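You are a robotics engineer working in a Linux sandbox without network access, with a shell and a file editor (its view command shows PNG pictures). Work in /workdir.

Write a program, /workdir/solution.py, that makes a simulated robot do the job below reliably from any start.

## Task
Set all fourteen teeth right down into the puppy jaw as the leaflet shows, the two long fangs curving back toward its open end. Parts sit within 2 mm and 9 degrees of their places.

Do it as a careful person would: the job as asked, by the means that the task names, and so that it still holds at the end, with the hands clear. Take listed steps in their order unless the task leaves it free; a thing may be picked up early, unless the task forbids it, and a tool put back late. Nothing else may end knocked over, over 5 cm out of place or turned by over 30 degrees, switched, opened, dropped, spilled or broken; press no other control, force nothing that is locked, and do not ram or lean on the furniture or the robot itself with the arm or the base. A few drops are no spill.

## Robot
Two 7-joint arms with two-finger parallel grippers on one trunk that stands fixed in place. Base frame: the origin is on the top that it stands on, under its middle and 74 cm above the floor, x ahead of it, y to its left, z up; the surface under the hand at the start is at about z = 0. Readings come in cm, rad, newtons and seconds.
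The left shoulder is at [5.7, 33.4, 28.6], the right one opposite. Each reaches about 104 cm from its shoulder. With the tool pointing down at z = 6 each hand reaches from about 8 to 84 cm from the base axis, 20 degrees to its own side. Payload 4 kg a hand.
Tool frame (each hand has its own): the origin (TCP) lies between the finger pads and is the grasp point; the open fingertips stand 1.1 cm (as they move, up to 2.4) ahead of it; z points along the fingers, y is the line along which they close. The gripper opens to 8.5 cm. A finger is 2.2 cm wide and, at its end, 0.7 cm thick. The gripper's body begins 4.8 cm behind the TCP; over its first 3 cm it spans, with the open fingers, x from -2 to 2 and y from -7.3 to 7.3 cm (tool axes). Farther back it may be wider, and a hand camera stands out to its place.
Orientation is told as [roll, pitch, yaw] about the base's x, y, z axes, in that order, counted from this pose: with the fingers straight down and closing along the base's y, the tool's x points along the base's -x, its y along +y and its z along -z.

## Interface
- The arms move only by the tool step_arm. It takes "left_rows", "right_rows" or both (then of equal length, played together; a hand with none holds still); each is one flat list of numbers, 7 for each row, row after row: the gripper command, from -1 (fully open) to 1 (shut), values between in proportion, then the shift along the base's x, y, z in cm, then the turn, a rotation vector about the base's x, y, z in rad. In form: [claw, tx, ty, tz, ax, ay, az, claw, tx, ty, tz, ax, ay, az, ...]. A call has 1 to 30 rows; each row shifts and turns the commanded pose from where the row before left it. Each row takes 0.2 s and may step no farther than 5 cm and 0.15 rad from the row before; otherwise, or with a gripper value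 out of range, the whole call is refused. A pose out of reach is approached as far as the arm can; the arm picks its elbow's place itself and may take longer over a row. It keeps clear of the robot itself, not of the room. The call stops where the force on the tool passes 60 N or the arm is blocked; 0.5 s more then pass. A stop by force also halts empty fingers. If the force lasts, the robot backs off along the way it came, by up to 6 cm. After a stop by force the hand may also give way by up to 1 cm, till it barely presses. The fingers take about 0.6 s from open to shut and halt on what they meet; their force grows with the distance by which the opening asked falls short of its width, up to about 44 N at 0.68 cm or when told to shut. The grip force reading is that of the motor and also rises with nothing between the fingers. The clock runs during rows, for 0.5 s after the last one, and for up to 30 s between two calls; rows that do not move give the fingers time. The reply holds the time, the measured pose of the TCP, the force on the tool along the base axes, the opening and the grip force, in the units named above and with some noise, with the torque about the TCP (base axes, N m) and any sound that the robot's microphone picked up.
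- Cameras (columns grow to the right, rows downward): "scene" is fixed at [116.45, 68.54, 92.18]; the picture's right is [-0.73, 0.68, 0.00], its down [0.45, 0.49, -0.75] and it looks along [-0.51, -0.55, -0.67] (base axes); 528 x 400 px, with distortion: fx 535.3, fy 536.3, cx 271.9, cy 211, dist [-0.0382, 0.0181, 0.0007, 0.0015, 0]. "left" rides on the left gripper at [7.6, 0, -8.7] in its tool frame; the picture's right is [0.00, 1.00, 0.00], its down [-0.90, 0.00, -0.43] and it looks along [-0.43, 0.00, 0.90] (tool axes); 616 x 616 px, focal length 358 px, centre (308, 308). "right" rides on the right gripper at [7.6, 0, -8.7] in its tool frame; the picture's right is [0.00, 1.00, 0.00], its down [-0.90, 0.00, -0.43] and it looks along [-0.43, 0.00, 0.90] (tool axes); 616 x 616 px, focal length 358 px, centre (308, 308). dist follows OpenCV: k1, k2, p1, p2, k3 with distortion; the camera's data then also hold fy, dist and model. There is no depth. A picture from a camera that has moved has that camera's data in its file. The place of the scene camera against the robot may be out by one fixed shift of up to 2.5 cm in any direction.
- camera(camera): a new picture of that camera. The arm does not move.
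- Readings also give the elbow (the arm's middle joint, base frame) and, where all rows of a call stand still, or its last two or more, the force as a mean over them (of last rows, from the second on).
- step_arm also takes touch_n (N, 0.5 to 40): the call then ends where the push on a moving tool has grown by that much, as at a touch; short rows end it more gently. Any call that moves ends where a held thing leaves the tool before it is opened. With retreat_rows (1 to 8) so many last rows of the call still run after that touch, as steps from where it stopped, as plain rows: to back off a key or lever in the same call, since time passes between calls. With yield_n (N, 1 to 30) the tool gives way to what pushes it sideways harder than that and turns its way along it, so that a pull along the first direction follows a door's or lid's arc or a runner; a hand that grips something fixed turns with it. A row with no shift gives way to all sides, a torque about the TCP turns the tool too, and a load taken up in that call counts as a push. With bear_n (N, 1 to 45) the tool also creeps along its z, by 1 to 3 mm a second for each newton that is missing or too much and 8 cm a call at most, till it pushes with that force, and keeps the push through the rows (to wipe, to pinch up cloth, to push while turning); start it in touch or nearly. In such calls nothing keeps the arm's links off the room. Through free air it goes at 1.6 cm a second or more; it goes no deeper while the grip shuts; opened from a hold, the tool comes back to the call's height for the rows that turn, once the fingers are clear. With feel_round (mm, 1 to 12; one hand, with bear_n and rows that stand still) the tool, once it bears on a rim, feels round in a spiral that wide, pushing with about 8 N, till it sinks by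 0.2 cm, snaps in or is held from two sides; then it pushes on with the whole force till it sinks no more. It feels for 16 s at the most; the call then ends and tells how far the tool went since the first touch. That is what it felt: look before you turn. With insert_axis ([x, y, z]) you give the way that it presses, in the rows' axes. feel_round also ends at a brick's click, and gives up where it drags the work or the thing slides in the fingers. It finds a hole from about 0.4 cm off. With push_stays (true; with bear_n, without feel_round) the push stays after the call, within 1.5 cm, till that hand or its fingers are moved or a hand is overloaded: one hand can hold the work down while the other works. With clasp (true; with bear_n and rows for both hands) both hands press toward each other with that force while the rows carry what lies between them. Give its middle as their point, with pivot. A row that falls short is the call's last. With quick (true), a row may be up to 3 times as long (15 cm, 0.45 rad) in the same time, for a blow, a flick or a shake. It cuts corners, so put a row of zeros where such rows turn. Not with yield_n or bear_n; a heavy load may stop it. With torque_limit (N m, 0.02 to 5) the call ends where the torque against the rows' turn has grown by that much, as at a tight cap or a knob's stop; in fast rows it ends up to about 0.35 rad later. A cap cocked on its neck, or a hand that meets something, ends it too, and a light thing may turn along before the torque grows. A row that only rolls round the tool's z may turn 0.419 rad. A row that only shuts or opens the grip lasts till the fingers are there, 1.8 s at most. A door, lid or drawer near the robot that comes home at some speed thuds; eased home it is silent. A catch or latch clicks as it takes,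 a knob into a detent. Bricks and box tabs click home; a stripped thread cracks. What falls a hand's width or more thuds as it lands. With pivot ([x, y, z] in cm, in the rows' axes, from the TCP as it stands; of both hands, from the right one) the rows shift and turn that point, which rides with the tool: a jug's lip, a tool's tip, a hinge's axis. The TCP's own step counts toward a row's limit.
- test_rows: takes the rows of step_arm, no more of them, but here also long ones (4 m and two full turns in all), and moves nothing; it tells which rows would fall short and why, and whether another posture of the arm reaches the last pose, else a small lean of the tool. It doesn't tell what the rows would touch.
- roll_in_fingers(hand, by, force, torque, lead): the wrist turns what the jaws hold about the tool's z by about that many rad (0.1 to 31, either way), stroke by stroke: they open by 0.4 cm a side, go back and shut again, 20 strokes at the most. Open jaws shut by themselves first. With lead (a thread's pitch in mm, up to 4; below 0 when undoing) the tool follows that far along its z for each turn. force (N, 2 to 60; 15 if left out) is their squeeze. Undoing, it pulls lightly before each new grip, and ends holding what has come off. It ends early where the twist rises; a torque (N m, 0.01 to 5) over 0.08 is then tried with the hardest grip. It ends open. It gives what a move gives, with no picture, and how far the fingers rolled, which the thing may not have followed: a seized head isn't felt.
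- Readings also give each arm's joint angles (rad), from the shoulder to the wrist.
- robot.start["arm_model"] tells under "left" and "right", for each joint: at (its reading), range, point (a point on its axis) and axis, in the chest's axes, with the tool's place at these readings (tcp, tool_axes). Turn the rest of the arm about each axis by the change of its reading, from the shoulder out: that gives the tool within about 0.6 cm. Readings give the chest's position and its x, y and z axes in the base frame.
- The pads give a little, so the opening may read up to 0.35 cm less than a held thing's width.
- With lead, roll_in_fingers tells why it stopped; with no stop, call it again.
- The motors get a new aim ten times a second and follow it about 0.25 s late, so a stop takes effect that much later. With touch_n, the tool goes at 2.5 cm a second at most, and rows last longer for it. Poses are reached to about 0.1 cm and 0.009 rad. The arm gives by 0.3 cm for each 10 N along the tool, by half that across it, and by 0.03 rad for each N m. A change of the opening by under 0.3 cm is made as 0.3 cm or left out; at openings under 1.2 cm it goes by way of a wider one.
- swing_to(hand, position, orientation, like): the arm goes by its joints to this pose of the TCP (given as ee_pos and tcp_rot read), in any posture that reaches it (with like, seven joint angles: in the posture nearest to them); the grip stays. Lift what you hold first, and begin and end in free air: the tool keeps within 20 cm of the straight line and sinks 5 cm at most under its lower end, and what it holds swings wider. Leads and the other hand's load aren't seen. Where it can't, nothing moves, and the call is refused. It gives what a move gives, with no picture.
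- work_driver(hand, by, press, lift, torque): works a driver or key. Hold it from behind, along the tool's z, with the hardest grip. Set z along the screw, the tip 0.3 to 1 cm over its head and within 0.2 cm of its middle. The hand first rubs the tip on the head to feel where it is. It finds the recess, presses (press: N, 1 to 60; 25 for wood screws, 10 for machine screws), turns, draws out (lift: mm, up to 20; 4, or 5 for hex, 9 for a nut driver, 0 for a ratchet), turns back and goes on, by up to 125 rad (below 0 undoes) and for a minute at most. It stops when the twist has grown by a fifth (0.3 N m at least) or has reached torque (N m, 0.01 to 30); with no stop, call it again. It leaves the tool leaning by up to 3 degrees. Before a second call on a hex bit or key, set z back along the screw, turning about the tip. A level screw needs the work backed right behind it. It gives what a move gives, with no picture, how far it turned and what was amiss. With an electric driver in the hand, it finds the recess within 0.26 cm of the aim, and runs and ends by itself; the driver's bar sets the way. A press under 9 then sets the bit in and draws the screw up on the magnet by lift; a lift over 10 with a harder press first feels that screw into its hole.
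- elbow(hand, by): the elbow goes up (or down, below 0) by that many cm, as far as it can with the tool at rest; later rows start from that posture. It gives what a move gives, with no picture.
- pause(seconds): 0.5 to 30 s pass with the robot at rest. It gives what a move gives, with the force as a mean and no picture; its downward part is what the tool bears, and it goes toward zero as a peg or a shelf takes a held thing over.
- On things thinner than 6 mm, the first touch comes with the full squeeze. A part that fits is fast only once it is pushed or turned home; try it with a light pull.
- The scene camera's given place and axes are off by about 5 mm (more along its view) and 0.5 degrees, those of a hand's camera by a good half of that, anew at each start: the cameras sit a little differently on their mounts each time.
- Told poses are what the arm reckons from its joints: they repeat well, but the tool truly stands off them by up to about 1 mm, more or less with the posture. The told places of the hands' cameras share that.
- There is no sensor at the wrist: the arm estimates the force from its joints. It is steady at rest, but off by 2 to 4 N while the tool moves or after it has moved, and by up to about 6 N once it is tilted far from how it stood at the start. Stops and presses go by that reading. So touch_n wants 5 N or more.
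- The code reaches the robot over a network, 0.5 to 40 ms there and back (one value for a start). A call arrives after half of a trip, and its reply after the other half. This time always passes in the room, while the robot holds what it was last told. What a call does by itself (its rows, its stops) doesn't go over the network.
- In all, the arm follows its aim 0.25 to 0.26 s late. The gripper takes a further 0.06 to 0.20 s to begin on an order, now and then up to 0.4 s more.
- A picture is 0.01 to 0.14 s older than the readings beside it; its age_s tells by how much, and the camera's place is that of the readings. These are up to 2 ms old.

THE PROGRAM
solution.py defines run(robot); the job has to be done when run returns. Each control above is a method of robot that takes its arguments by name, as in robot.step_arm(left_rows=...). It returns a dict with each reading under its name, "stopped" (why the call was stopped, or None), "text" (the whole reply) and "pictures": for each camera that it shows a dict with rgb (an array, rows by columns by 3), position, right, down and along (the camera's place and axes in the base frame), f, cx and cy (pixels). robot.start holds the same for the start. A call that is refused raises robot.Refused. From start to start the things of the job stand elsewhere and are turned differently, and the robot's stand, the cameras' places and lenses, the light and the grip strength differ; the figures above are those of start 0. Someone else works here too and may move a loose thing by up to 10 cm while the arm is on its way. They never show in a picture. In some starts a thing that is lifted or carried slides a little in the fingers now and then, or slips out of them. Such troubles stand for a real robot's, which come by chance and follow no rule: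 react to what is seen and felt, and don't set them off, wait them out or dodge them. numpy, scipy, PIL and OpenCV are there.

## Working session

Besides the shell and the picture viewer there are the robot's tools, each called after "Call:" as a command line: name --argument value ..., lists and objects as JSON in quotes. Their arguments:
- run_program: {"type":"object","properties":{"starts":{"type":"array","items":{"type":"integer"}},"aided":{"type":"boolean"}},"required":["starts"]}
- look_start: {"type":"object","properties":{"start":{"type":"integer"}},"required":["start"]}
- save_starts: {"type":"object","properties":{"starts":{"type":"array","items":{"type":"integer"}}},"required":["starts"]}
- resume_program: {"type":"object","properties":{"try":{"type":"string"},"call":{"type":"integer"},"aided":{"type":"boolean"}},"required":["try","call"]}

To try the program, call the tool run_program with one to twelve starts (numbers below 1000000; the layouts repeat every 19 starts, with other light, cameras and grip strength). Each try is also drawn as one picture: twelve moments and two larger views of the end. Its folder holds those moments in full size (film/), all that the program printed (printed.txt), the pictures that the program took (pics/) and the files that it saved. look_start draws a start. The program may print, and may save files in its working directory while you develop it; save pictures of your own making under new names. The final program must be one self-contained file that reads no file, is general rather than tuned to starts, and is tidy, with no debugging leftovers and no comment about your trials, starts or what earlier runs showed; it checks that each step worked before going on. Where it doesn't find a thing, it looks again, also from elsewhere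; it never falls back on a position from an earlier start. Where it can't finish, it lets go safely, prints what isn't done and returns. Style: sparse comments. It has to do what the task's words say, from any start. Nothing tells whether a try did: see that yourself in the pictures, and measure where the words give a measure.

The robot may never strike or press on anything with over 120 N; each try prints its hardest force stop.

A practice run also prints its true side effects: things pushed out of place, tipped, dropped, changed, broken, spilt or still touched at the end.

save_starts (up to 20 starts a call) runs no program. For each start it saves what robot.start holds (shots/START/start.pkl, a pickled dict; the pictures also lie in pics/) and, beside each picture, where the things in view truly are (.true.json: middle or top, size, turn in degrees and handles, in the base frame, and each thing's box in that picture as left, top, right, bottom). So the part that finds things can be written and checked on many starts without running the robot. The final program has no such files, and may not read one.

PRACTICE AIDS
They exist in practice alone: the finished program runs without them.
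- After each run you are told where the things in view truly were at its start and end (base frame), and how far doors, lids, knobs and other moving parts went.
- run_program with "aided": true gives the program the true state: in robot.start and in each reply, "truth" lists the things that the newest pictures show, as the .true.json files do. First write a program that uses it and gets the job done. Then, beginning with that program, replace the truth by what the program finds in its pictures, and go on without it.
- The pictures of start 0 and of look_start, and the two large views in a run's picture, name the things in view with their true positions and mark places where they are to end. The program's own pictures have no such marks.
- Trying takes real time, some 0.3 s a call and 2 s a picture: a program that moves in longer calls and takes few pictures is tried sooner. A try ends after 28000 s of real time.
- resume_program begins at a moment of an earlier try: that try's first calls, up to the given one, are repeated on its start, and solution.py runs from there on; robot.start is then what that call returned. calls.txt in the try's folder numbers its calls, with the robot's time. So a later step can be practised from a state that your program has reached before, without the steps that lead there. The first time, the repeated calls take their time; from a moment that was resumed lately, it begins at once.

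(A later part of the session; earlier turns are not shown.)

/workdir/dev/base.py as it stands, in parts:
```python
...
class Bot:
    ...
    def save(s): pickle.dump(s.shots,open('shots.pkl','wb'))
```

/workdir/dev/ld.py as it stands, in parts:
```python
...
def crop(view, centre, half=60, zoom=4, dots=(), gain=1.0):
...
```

```bash
cd /workdir && python3 - <<'E'
from PIL import Image, ImageDraw
r='runs/025_start815523/pics/'
ns=['066','079','083','092','103','113','123','133','144','154','164','176','186','190','193','224','233','244']
W=6
im=Image.new('RGB',(W*300,((len(ns)+W-1)//W)*300))
for i,n in enumerate(ns):
    a=Image.open(r+n+'_left.png').convert('RGB').crop((158,200,458,500))
    ImageDraw.Draw(a).text((4,4),n,fill=(255,255,0))
    im.paste(a,((i%W)*300,(i//W)*300))
im.save('dev/long_815523.png')
E
grep -n "^def \|^class \|    def " solution.py | sed -n 1,200p
```

```text
20:def frame(at=(0, 0, 0), turn=(0, 0, 0)):
27:def level(x, y, z, yaw):
31:def inverse(pose):
38:def apply(pose, points):
42:def shifted(pose, by):
46:def turn_between(a, b):
50:def heading(pose):
54:def wrap(angle):
58:def norm(v):
62:def gap(a, b):
67:def ramp(value, low, high):
77:def section(z, half_x, half_y, power=2.0, y=0.0):
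84:def rectangle(z, half_x, half_y):
88:def cheek_crown(half_x, half_y, top, cusp_x, cusp_y, cusps):
96:def incisor_crown():
101:def fang_crown():
109:class Kind:
118:    def parts(self):
124:    def points(self):
128:    def top(self):
132:    def depth(self):
136:    def flips(self):
139:    def width(self, axis):
166:class Socket:
172:    def mouth(self):
176:    def border(self):
180:    def seat(self):
194:class Tooth:
200:    def points(self):
204:    def middle(self):
208:    def root(self):
212:    def upright(self):
216:def beyond(pose, half, points):
230:def tip_ahead(opening):
235:def hand_boxes(opening, wider=0.0):
248:def hand_points(opening, wider=0.0):
254:def clearance(tool, boxes, points):
266:class Camera:
271:    def __init__(self):
275:    def view(self, picture, tool=None, opening=OPEN):
284:class View:
287:    def __init__(self, picture, gains, mount, tool, opening):
300:    def eye(self):
303:    def project(self, points):
311:    def on_level(self, pixel, z):
315:    def shows(self, points, margin=3):
331:    def gradients(self):
336:    def hsv(self):
340:    def ivory(self):
347:    def pink(self):
352:    def slate(self):
357:    def root_colour(self, kind):
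367:def sample(image, pixels, how=cv2.INTER_LINEAR):
372:def peak_offset(before, at, after):
376:def paint(view, kind, pose, mask, corner=(0, 0), parts=slice(None)):
383:def covered_by(view, teeth):
397:class Marks:
405:    def misses(self, pose):
409:def solve_pose(prior, play, about, marks, start=None):
414:    def pose_at(x):
417:    def misses(x):
434:def outline(view, tooth, covered=None, spacing=1.5):
470:def edge_strength(view, pixels, normals):
475:def colour_inside(view, kind, pixels, normals, of_root):
480:def edge_merit(view, kind, pixels, normals, of_root):
485:def outline_marks(view, tooth, reach, covered=None):
504:def agreement(view, tooth, covered=None):
510:def slid_to_fit(view, tooth, radius):
523:def fit_tooth(views, tooth, play, about=None, prior=None, reaches=(3, 2, 1.5)):
532:def fit_held(view, tooth, along, down, tips, play):
553:def find_held(view, tooth, trust):
555:    def share(fit):
568:def likeness(views, tooth):
589:def root_blobs(view, kind, covered):
597:def best_fits(views, guesses, count):
604:def find_fallen(views, masks, kind, near, ground, expected):
636:def plan_grid(half_x, half_y, cell):
641:def match_plan(views, feature, z, stencil, middle, radius, cell, yaws, away_from=()):
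668:def draw_gum():
684:def jaw_height(points):
692:def gum_stencil(xy):
696:def jaw_stencil(xy):
701:def tray_stencil(xy):
709:def spot_jaw(views):
715:def spot_tray(views, away_from, middle=WORK_MIDDLE, radius=65):
724:def outline_jaw(view, near, radius):
733:def rims_shown(view, jaw, sockets, covered):
743:def ivory_over(view, jaw, socket):
749:def rim_marks(view, jaw, sockets, reach):
774:def fit_mount(marks, jaw):
776:    def unpack(x):
780:    def misses(x):
795:def crown_blobs(view, tray):
810:def overlap(view, labels, tooth):
821:def teeth_on_tray(views, tray):
853:class Trouble(Exception):
857:def split(pose):
864:def join(state):
868:def at_height(pose, z):
872:class Arm:
875:    def __init__(self, robot, readings, name):
892:    def reading(self, what):
896:    def pose(self):
901:    def opening(self):
905:    def roll(self):
909:    def twisted(self):
913:    def wrist(self, pose):
916:    def bearing(self, pose):
920:    def wind(self, pose):
924:    def too_far(self, pose):
927:    def reaches(self, pose):
930:    def strain(self, pose):
933:    def state(self, pose, roll=0.0):
939:    def rows(self, goals, pace=4.5, rows_a_leg=None):
952:    def play(self, rows, **options):
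960:    def can_follow(self, goals):
968:    def move(self, *goals, pace=4.5, **options):
973:    def nudge(self, shift, turn=(0, 0, 0), count=1, **options):
976:    def settle(self, goal):
981:    def sink(self, depth, force, pace):
985:    def bear(self, force):
988:    def grip(self, opening):
992:    def lift_elbow(self):
1001:    def gate(self, pose):
1009:    def hang(self, poses):
1014:    def between(self, start, goal):
1017:    def route(self, goal, floor):
1023:    def follow(self, route):
1033:    def park(self):
1049:    def look(self):
1053:    def yaw_at(self, target, wind):
1057:    def viewpoints(self, target, distance, yaw):
1072:class Bench:
1075:    def __init__(self, robot):
1087:    def seated(self):
1091:    def empty(self):
1095:    def missing(self):
1101:    def floor(self):
1105:    def ground(self, points):
1111:    def outside(self, points):
1115:    def overhang(self, tool):
1121:    def route(self, arm, goal, floor):
1131:    def travel(self, arm, goal, floor):
1139:    def use(self, arm):
1144:    def arms_for(self, point):
1148:    def look_at(self, arm, target, distance, yaws):
1157:    def look_round(self, arm, target, distance, winds):
1166:    def overviews(self):
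1182:    def calibrate(self, arm):
1198:    def measure_jaw(self, view, held=()):
1220:    def find_jaw(self, arm):
1232:    def occupants(self, view, socket):
1243:    def check_sockets(self, sockets):
1278:    def add_loose(self, tooth):
1283:    def survey(self, tray, turn):
1300:    def take_stock(self):
1335:    def examine(self, kind, near, *expected):
1344:    def explained(self, view):
1351:    def suspects(self, view):
1363:    def search(self, places):
1389:class Grasp:
1397:class Plan:
1405:    def take(self):
1409:def either_way(*sizes):
1413:def hand_turn(axis, side, degrees):
1417:def upright_grasps(tooth):
1429:def righting_grasps(tooth):
1442:def rough_grasps(tooth):
1463:def flattened(pose, most=np.pi):
1471:def on_tray(kind, turn, place):
1477:class Planner:
1480:    def __init__(self, bench):
1484:    def is_clear(self, tool, width, spare, teeth, least):
1493:    def risk(self, arm, tool):
1502:    def open_sockets(self, kind):
1510:    def in_base(self, plan):
1513:    def loose_points(self, without):
1516:    def places(self, tooth, turn):
1525:    def goals(self, tooth, stage):
1536:    def takes(self, tooth, stage, others):
1549:    def plans(self, teeth, stage):
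1568:    def leads_on(self, plan):
1583:    def choose(self, teeth, stages):
1608:class Job:
1609:    def __init__(self, robot):
1616:    def raised(self, tool, tooth):
1620:    def pick(self, plan):
1648:    def check_hold(self, arm):
1652:    def see_load(self, arm, trust):
1661:    def let_go(self, arm, spare):
1666:    def hover(self, plan):
1673:    def aim(self, plan, knocked):
1684:    def insert(self, plan):
1707:    def set_down(self, arm, goal, stand):
1721:    def check_seat(self, arm, socket):
1734:    def step(self, kind, fallen_first):
1750:    def put_back(self, arm):
1762:    def free_hands(self):
1776:    def attempt(self, action, *arguments):
1789:    def fill(self, kind):
```

View /workdir/dev/long_815523.png

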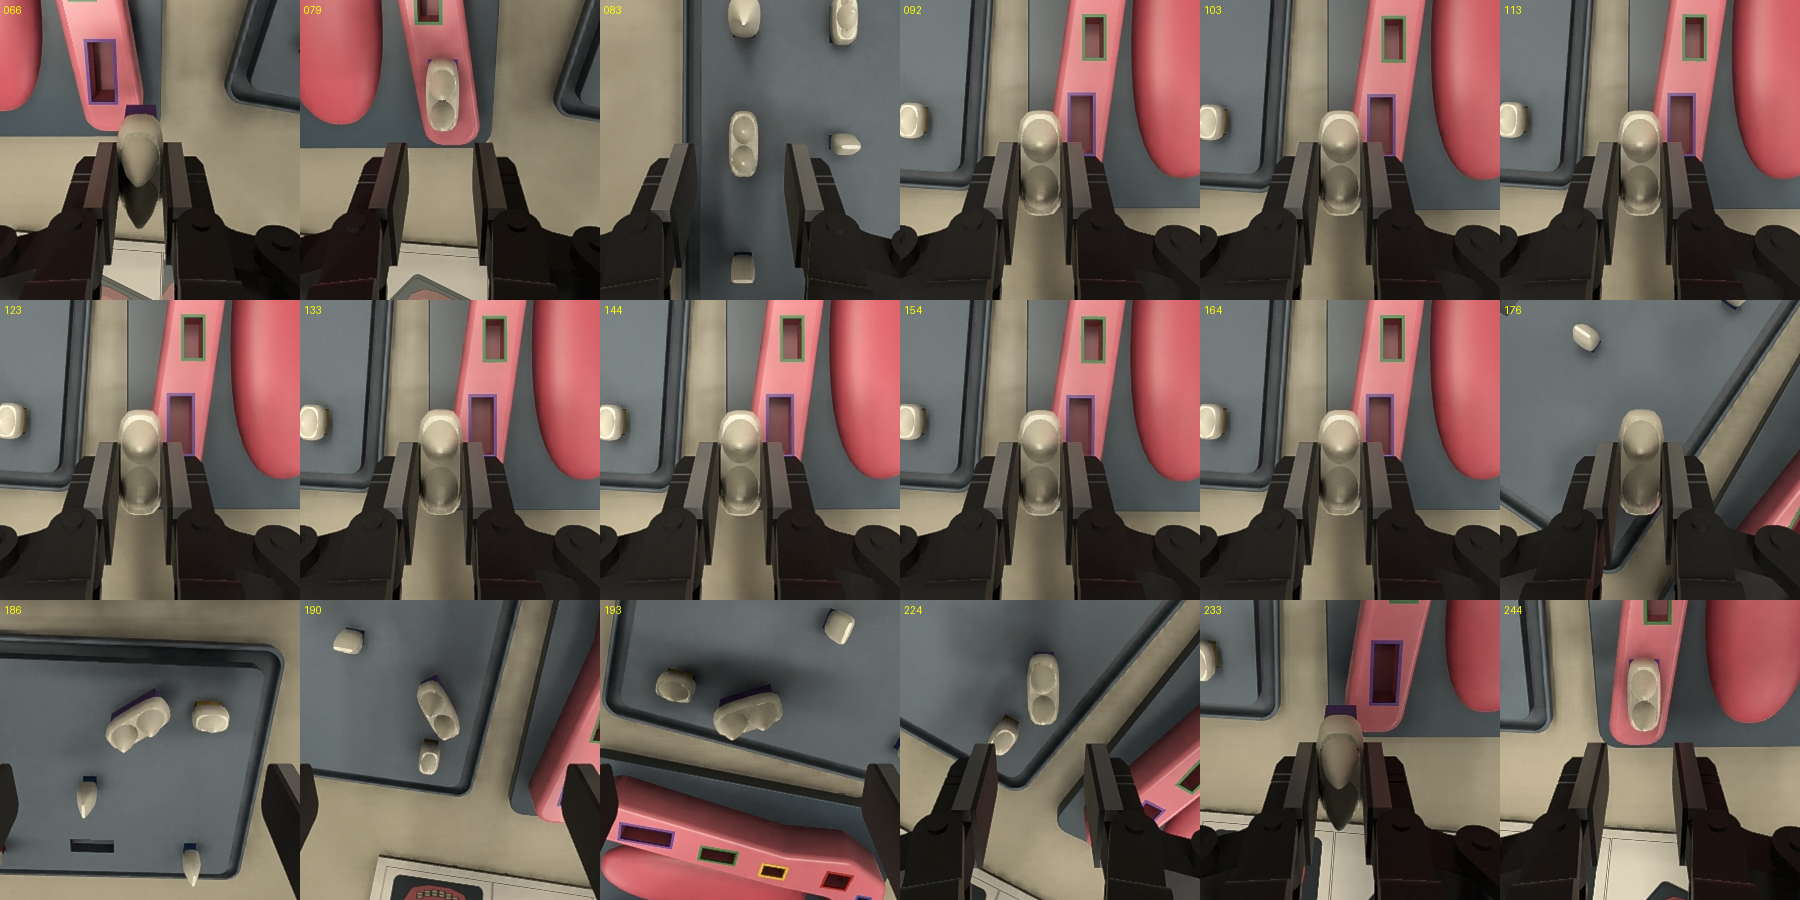

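```bash
cd /workdir && sed -n 1380,1820p solution.py
```

```text
# ---------------------------------------------------------------- planning

WIDE, NARROW = SPARES = 1.6, 0.7   # the opening beyond a tooth's width
SPOTS = [(i * x, j * y) for x, y in ((3, 3.75), (3, 8), (6.2, 3.75)) for i in (-1, 1) for j in (-1, 1)]


@dataclass(eq=False)
class Grasp:
    pose: np.ndarray   # the tool in the tooth's frame
    width: float
    spare: float
    cost: float


@dataclass(eq=False)
class Plan:
    arm: Arm
    tooth: Tooth
    grasp: Grasp
    goal: np.ndarray        # the tooth's pose, in the jaw's frame if it goes into a socket
    socket: Socket

    @property
    def take(self):
        return self.tooth.pose @ self.grasp.pose


def either_way(*sizes):
    return [0] + [sign * size for size in sizes for sign in (1, -1)]


def hand_turn(axis, side, degrees):
    return level(0, 0, 0, side + (1 - axis) * np.pi / 2) @ DOWN @ frame(turn=Y * np.radians(degrees))


def upright_grasps(tooth):
    """By the crown's foot, with the fingers clear of the gum."""
    kind = tooth.kind
    width = kind.width(kind.close_along)
    offsets = either_way(0.45) if kind is INCISOR else [0]
    for side, degrees, offset in product((0, np.pi), either_way(7, 14, 20, 26, 32, 38), offsets):
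        tool = hand_turn(kind.close_along, side, degrees)
        corners = apply(tool, [(offset - 0.95, 0, 0), (offset + 0.95, 0, 0)])
        tool = shifted(tool, Z * (kind.depth + 0.28 - corners[:, 2].min()))
        yield Grasp(tool @ frame((offset, 0, -tip_ahead(width))), width, WIDE, abs(degrees) / 3 + abs(offset))


def righting_grasps(tooth):
    """By the crown, at a slant that lets the tooth be stood up."""
    kind = tooth.kind
    for axis, side, degrees in product((0, 1), (0, np.pi), either_way(20, 38, 45, 52)):
        tool = shifted(hand_turn(axis, side, degrees), Z * (kind.depth + 0.6))
        tilt = np.degrees(np.arccos(-(tooth.pose @ tool)[2, 2] * 0.999))
        if tilt < 56 and abs(tooth.pose[2, axis]) < 0.5:
            width = kind.width(axis)
            for ahead, aside, spare in product((0.7, 0.5, 0.35, 0.2), either_way(0.35, 0.7, 0.85), SPARES):
                yield Grasp(tool @ frame((aside, 0, ahead - tip_ahead(width))), width, spare,
                            (tilt ** 2 + degrees ** 2) / 400 + 2 / min(ahead, 1.1 - abs(aside)) + 2 / spare)


def rough_grasps(tooth):
    """From above, across the tooth or end to end, however it lies."""
    kind = tooth.kind
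    across = np.cross(Z, tooth.pose[:3, 2])
    lines = [*tooth.pose[:3, :3].T] + [across] * (not tooth.upright and norm(across) > 0.3)
    for axis, side in product(range(len(lines)), (1, -1)):
        x, y, slope = side * lines[axis]
        if abs(slope) > 0.72:
            continue
        turn = level(0, 0, 0, np.arctan2(-x, y)) @ frame(turn=X * np.clip(np.arcsin(slope), -0.3, 0.3)) @ DOWN
        closing = turn[:3, 1]
        sides = tooth.points @ closing
        width = np.ptp(sides)
        middle = apply(tooth.pose, (0, 0, kind.depth + 0.5))
        middle += closing * (sides.min() + width / 2 - middle @ closing)
        for degrees, aside, ahead, spare in product(either_way(15, 30), either_way(0.5, 0.9), (0.6, 0.4, 0.2), SPARES):
            tool = shifted(turn, middle) @ frame((0, 0, 0), Y * np.radians(degrees))
            cost = (0, 0, 3, 1.5)[axis] + 4 * abs(slope) + abs(degrees) / 10 + 2 * abs(aside) + 1 / ahead + 2 / spare
            yield Grasp(inverse(tooth.pose) @ tool @ frame((aside, 0, ahead - tip_ahead(width))), width, spare, cost)


def flattened(pose, most=np.pi):
    """Turned by at most so much toward lying on one of its sides, with the root a little lower."""
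    roll = np.round(np.arctan2(pose[2, 1], -pose[2, 0]) / (np.pi / 2)) * np.pi / 2
    flat = level(0, 0, 0, np.arctan2(pose[1, 2], pose[0, 2])) @ frame(turn=Y * np.radians(82)) @ level(0, 0, 0, roll)
    turn = turn_between(pose, flat)
    return frame(turn=turn * min(1, most / max(norm(turn), 1e-9))) @ pose


def on_tray(kind, turn, place):
    """The pose of a tooth that is turned so and rests with its middle over the place."""
    pose = shifted(turn, place - apply(turn, Z * kind.top / 2))
    return shifted(pose, Z * (TRAY_TOP - apply(pose, kind.points)[:, 2].min()))


class Planner:
    """Chooses a tooth's way: into a socket, or first to a tray, to stand there or to lie better."""

    def __init__(self, bench):
        self.bench = bench
        self.tried = []   # the tool's poses at earlier grasps

    def is_clear(self, tool, width, spare, teeth, least):
        wider = min(spare, OPEN - width) / 2
        hand = apply(tool, hand_points(width, wider))
        if (hand[:, 2] - self.bench.ground(hand)).min() < 0.05:
            return False
        points = np.vstack([t.points for t in teeth if gap(t.pose, tool) < 25] + [np.zeros((0, 3))])
        boxes = hand_boxes(width, wider)
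        return all(clearance(shifted(tool, Z * up), boxes, points) > least for up in (0, 0.8, 2, 4))

    def risk(self, arm, tool):
        """Infinite if the pose is out of reach, or if the wrist would be low over the unknown."""
        if not arm.reaches(tool) or not arm.reaches(shifted(tool, 8 * Z)) or tool[2, 2] > -0.5:
            return np.inf
        wrist = arm.wrist(tool) + arm.shoulder
        if wrist[2] < 30 and self.bench.outside(wrist) > 8:
            return np.inf
        return 1.5 * self.bench.overhang(tool) + 6 * sum(norm(tool[:3] - pose[:3]) < 1.0 for pose in self.tried)

    def open_sockets(self, kind):
        """Incisors go in side by side, so that each has a free side for the fingers."""
        sockets = [socket for socket in self.bench.empty if socket.kind is kind]
        done = [socket for socket in self.bench.filled if socket.kind is kind]
        if kind is INCISOR and done:
            return [s for s in sockets if any(abs(s.x - d.x) < 2 for d in done)]
        return sockets

    def in_base(self, plan):
        return self.bench.jaw @ plan.goal if plan.socket else plan.goal

    def loose_points(self, without):
        return np.vstack([t.points for t in self.bench.loose if t is not without] + [np.full(3, 99.0)])

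    def places(self, tooth, turn):
        """Poses between a tray's holes, for the tooth turned so and then about the vertical."""
        others = self.loose_points(tooth)
        for tray, (x, y), yaw in product(self.bench.trays, SPOTS, np.arange(12) * np.pi / 6):
            pose = on_tray(tooth.kind, level(0, 0, 0, heading(tray) + yaw) @ turn, apply(tray, (x, y, 0)))
            points = apply(pose, tooth.kind.points)
            if beyond(tray, TRAY, points).max() < -2 and cdist(points[::5, :2], others[::5, :2]).min() > 1.2:
                yield pose

    def goals(self, tooth, stage):
        """Where the tooth may go: its pose, the socket if any, and an extra cost."""
        if stage == 0:
            others = self.loose_points(tooth)
            return [(socket.seat @ flip, socket, 0) for socket in self.open_sockets(tooth.kind)
                    if cdist(apply(self.bench.jaw, socket.border), others).min() > 0.3 for flip in tooth.kind.flips]
        if stage == 1 or tooth.upright:
            return [(pose, None, 0) for pose in self.places(tooth, np.eye(4))]
        return [(pose, None, extra) for most, extra in ((0.65, 0), (0.1, 6))
                for pose in self.places(tooth, flattened(tooth.pose, most))]

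    def takes(self, tooth, stage, others):
        """The grasps that an arm has room for, the best first."""
        if stage == 0 and not tooth.upright:
            return
        grasps = (upright_grasps, righting_grasps, rough_grasps)[stage](tooth)
        arms = [arm for arm in self.bench.arms if arm.calibrated]
        takes = [(grasp.cost + arm.strain(tooth.pose @ grasp.pose) + arm.parked, arm, grasp)
                 for grasp, arm in product(grasps, arms)]
        for cost, arm, grasp in sorted(takes, key=lambda take: take[0]):
            tool = tooth.pose @ grasp.pose
            if (risk := self.risk(arm, tool)) < np.inf and self.is_clear(tool, grasp.width, grasp.spare, others, 0.2):
                yield cost + risk, arm, grasp

    def plans(self, teeth, stage):
        """Plans for these teeth, the best first; stage counts the stops on the way to the socket."""
        bench, options = self.bench, []
        for tooth in teeth:
            others = [t for t in bench.loose + bench.seated if t is not tooth]
            takes = list(islice(self.takes(tooth, stage, others), 4 if stage else 80))
            if not takes:
                continue
            for (goal, socket, extra), (cost, arm, grasp) in product(self.goals(tooth, stage), takes):
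                plan = Plan(arm, tooth, grasp, goal, socket)
                put = self.in_base(plan) @ grasp.pose
                cost += (extra + arm.strain(put) + self.risk(arm, put) + gap(plan.take, put) / 20
                         + 0.7 * abs(arm.wind(plan.take) - arm.wind(put)))
                options += [(cost, plan, others)] * int(cost < np.inf)
        for _, plan, others in sorted(options, key=lambda option: option[0]):
            put = shifted(self.in_base(plan) @ plan.grasp.pose, Z * 0.6 * (stage == 2))
            if self.is_clear(put, plan.grasp.width, NARROW if plan.socket else WIDE, others, 0.12):
                yield plan

    def leads_on(self, plan):
        """Whether the tooth can be taken up again where the plan leaves it."""
        kind, bench = plan.tooth.kind, self.bench
        others = [t for t in bench.loose + bench.seated if t is not plan.tooth]
        moved = Tooth(kind, plan.goal, False)
        if not moved.upright:
            flat = flattened(moved.pose)
            dip = frame(turn=0.13 * np.cross(Z, flat[:3, 2])) @ flat
            poses = [on_tray(kind, level(0, 0, 0, yaw) @ dip, moved.middle) for yaw in (-0.15, 0.15)]
            return all(any(self.takes(Tooth(kind, pose, False), 1, others)) for pose in poses)
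        kept, bench.loose = bench.loose, [t for t in bench.loose if t is not plan.tooth]
        onward = any(self.plans([moved], 0))
        bench.loose = kept
        return onward

    def choose(self, teeth, stages):
        for stage in stages:
            dead_ends, tested = [], 0
            for plan in self.plans(teeth, stage):
                if len(dead_ends) > 120 or tested > 25:
                    break
                if any(plan.goal is goal for goal in dead_ends):
                    continue
                if stage and not self.leads_on(plan):
                    dead_ends.append(plan.goal)
                    continue
                put, over = self.in_base(plan) @ plan.grasp.pose, shifted(plan.take, 8 * Z)
                self.bench.use(plan.arm)
                if plan.arm.can_follow(self.bench.route(plan.arm, over, self.bench.floor)
                                       + [plan.take, over, shifted(put, 6 * Z), put]):
                    return plan
                tested += 1
        return None


# ---------------------------------------------------------------- the job

PROBES = ((0, 0), (0, 0), (0.14, 0), (-0.14, 0), (0, 0.14), (0, -0.14), (0.28, 0), (-0.28, 0))


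class Job:
    def __init__(self, robot):
        self.bench = Bench(robot)
        self.planner = Planner(self.bench)
        self.troubles = Trouble, robot.Refused, np.linalg.LinAlgError, cv2.error
        self.unsure = True
        self.last_trouble = "not all teeth stay in their sockets"

    def raised(self, tool, tooth):
        """The tool's pose, straight up to where the tooth in it is free."""
        return shifted(tool, Z * max(self.bench.floor - tooth.points[:, 2].min(), 2))

    def pick(self, plan):
        bench, arm, tooth, grasp = self.bench, plan.arm, plan.tooth, plan.grasp
        arm.asked = min(grasp.width + grasp.spare, OPEN)
        self.planner.tried.append(plan.take)
        bench.travel(arm, self.raised(plan.take, tooth), bench.floor)
        view = arm.look()
        tooth = fit_tooth([view], slid_to_fit(view, tooth, 8), STANDING_PLAY)
        share = agreement(view, tooth, covered_by(view, [t for t in bench.loose + bench.seated if t is not plan.tooth]))
        if share is None:
            tooth = plan.tooth
        elif share < (0.72 if tooth.sunk else 0.45):
            raise Trouble(f"the {tooth.kind.name} is not where it was")
        pose = level(*tooth.pose[:3, 3], heading(tooth.pose)) if tooth.sunk else tooth.pose
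        drop = tooth.points[:, 2].max() - apply(pose @ grasp.pose, HAND)[:, 2].min() + 0.5
        above = shifted(pose @ grasp.pose, Z * drop)
        arm.move(above, pace=1.0, touch_n=10)
        arm.settle(above)
        if arm.sink(drop, 8, pace=0.5) and arm.pose[2, 3] > above[2, 3] - drop + 0.6:
            raise Trouble("the fingers met something")
        held = inverse(arm.pose) @ pose
        arm.grip(0)
        if arm.opening < 0.6 or plan.socket and abs(arm.opening - grasp.width) > 0.2:
            arm.grip(min(grasp.width + grasp.spare, OPEN))
            raise Trouble(f"the {tooth.kind.name} is not in the fingers")
        bench.loose.remove(plan.tooth)
        arm.load = Tooth(tooth.kind, held, False)
        arm.nudge(Z * 2.0, count=3)

    def check_hold(self, arm):
        if arm.opening < EMPTY:
            raise Trouble(f"the {arm.load.kind.name} slipped out")

    def see_load(self, arm, trust):
        """Look how the tooth sits in the fingers now."""
        self.check_hold(arm)
        view = arm.look()
        tooth = find_held(view, Tooth(arm.load.kind, view.tool @ arm.load.pose, False), trust)
        now = inverse(view.tool) @ tooth.pose
        arm.load.pose = now
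        return view, tooth

    def let_go(self, arm, spare):
        arm.grip(min(arm.opening + spare, OPEN))
        arm.load = None
        arm.nudge(Z * 4.0, count=4)

    def hover(self, plan):
        """Over the socket, drawn back and outward so that root and rim show side by side."""
        goal = self.planner.in_base(plan)
        tool = self.raised(goal @ plan.grasp.pose, Tooth(plan.tooth.kind, goal))
        outward = np.sign(tool[:3, 1] @ (goal - self.bench.jaw)[:3, 3])
        return shifted(tool, (2.2 * outward * tool[:3, 1] - 1.2 * tool[:3, 0]) * (1, 1, 0))

    def aim(self, plan, knocked):
        """Measure the held tooth and the socket in one picture; gives the tool's pose with the tooth seated."""
        bench, arm = self.bench, plan.arm
        for _ in range(3):
            bench.travel(arm, self.hover(plan), bench.floor - 0.3)
            view, tooth = self.see_load(arm, 0.15 if knocked else 0.3)
            if bench.measure_jaw(view, [tooth]):
                return self.planner.in_base(plan) @ inverse(arm.load.pose)
            bench.find_jaw(arm)
        raise Trouble("the jaw could not be measured")

    def insert(self, plan):
        bench, arm, depth = self.bench, plan.arm, plan.socket.kind.depth
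        for attempt, probe in enumerate(PROBES):
            put = self.aim(plan, attempt > 0)
            if not self.planner.is_clear(put, plan.grasp.width, 0, bench.seated, -0.05):
                raise Trouble("the fingers have no room at the socket")
            mouth = shifted(put, Z * (depth + 0.4) + (put[:3, :2] @ probe) * (1, 1, 0))
            arm.move(at_height(mouth, arm.pose[2, 3]))
            arm.move(mouth, pace=1.0, touch_n=8)
            arm.settle(mouth)
            if not arm.sink(1.2, 6, pace=0.12):
                arm.sink(depth - 0.6, 6, pace=0.3)
            arm.bear(5)
            self.check_hold(arm)
            short = arm.pose[2, 3] - put[2, 3]
            if -0.7 < short < depth - 0.8:
                self.let_go(arm, NARROW)
                return
            if depth - 0.1 < short < depth + 0.8:   # on the rim: that tells how low the root hangs
                arm.load.pose = shifted(arm.load.pose, arm.pose[2, :3] * (depth - short))
            arm.nudge(Z * (depth + 1 - min(short, depth)), count=3)
        raise Trouble(f"the {plan.socket.kind.name} does not go into its socket")

    def set_down(self, arm, goal, stand):
        """Put the held tooth on a flat place, gently."""
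        bench, expected = self.bench, Tooth(arm.load.kind, goal, False)
        bench.travel(arm, self.raised(goal @ inverse(arm.load.pose), expected), bench.floor)
        if stand:
            self.see_load(arm, 0)
        above = shifted(goal @ inverse(arm.load.pose), 0.9 * Z)
        arm.move(above, pace=1.0, touch_n=8)
        arm.settle(above)
        arm.sink(1.3, 5, pace=0.1)
        self.check_hold(arm)
        self.let_go(arm, WIDE)
        bench.examine(expected.kind, expected.root, expected)

    def check_seat(self, arm, socket):
        bench = self.bench
        arm.move(at_height(arm.pose, max(13.5, bench.floor + 2.5)))
        view = arm.look()
        if bench.measure_jaw(view):
            share, high = bench.occupants(view, socket)[0]
            if share > 0.7 and high < 0.25:
                return
        bench.find_jaw(arm)
        bench.check_sockets([socket])
        if socket.kind in bench.missing:
            raise Trouble(f"the {socket.kind.name} is not in its socket")

    def step(self, kind, fallen_first):
        """Bring one tooth a stage further."""
        bench, plan = self.bench, None
        for sunk in (not fallen_first, fallen_first):
            teeth = [tooth for tooth in bench.loose if tooth.kind is kind and tooth.sunk == sunk]
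            plan = plan or self.planner.choose(teeth, (0, 1) if sunk else (0, 1, 2))
        if plan is None:
            raise Trouble(f"no {kind.name} within reach")
        self.pick(plan)
        if plan.socket:
            self.insert(plan)
            bench.filled[plan.socket] = inverse(plan.socket.seat) @ plan.goal
            self.check_seat(plan.arm, plan.socket)
        else:
            self.set_down(plan.arm, plan.goal, stand=plan.goal[2, 2] > 0.9)

    def put_back(self, arm):
        """Set the held tooth on a free place of a tray."""
        bench, tooth = self.bench, Tooth(arm.load.kind, arm.pose @ arm.load.pose, False)
        places = self.planner.places(tooth, np.eye(4) if tooth.upright else tooth.pose)
        tools = [goal @ inverse(arm.load.pose) for goal in places]
        for tool in sorted(tools, key=lambda tool: arm.strain(tool) + gap(tool, arm.pose) / 20):
            clear = self.planner.is_clear(tool, arm.opening, WIDE, bench.loose + bench.seated, 0.2)
            if clear and self.planner.risk(arm, tool) < np.inf and arm.can_follow(bench.route(arm, tool, bench.floor)):
                self.set_down(arm, tool @ arm.load.pose, tooth.upright)
                return
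        raise Trouble(f"no place for the {tooth.kind.name}")

    def free_hands(self):
        for arm in self.bench.arms:
            if not arm.parked:
                arm.nudge(Z * np.clip(15 - arm.pose[2, 3], 0, 12), count=5)
            if arm.load and arm.opening > EMPTY:
                try:
                    self.put_back(arm)
                except Trouble as trouble:
                    self.last_trouble = trouble
            if arm.load and arm.opening > EMPTY:
                arm.sink(min(arm.pose[2, 3], 14), 5, pace=0.5)
                self.let_go(arm, WIDE)
            arm.load, arm.asked = None, OPEN

    def attempt(self, action, *arguments):
        """After anything has gone wrong, the hands are freed and everything is looked for again."""
        try:
            if self.unsure:
                self.free_hands()
                self.bench.take_stock()
            self.unsure = False
            action(*arguments)
        except self.troubles as trouble:
            self.unsure = True
            self.last_trouble = trouble
        return not self.unsure

    def fill(self, kind):
        spent, most = 0, len(self.bench.filled)
        while spent < 12 and self.planner.open_sockets(kind):
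            spent += 1 if self.attempt(self.step, kind, spent < 7) else 2
            if len(self.bench.filled) > most:
                spent, most = 0, len(self.bench.filled)

    def work(self):
        for _ in range(2):
            for kind in KINDS:
                self.fill(kind)
            checked = any(self.attempt(self.bench.check_sockets, SOCKETS) for _ in range(2))
            if checked and not self.bench.empty:
                return
        print(f"Gave up: {self.last_trouble}.")

    def finish(self):
        try:
            self.free_hands()
            self.bench.use(None)
        except self.troubles as trouble:
            print(f"Could not clear the hands: {trouble}.")
        for socket in self.bench.empty:
            print(f"Not done: the {socket.kind.name} at ({socket.x}, {socket.y}) cm of the jaw.")


def run(robot):
    job = Job(robot)
    try:
        job.work()
    finally:
        job.finish()
```

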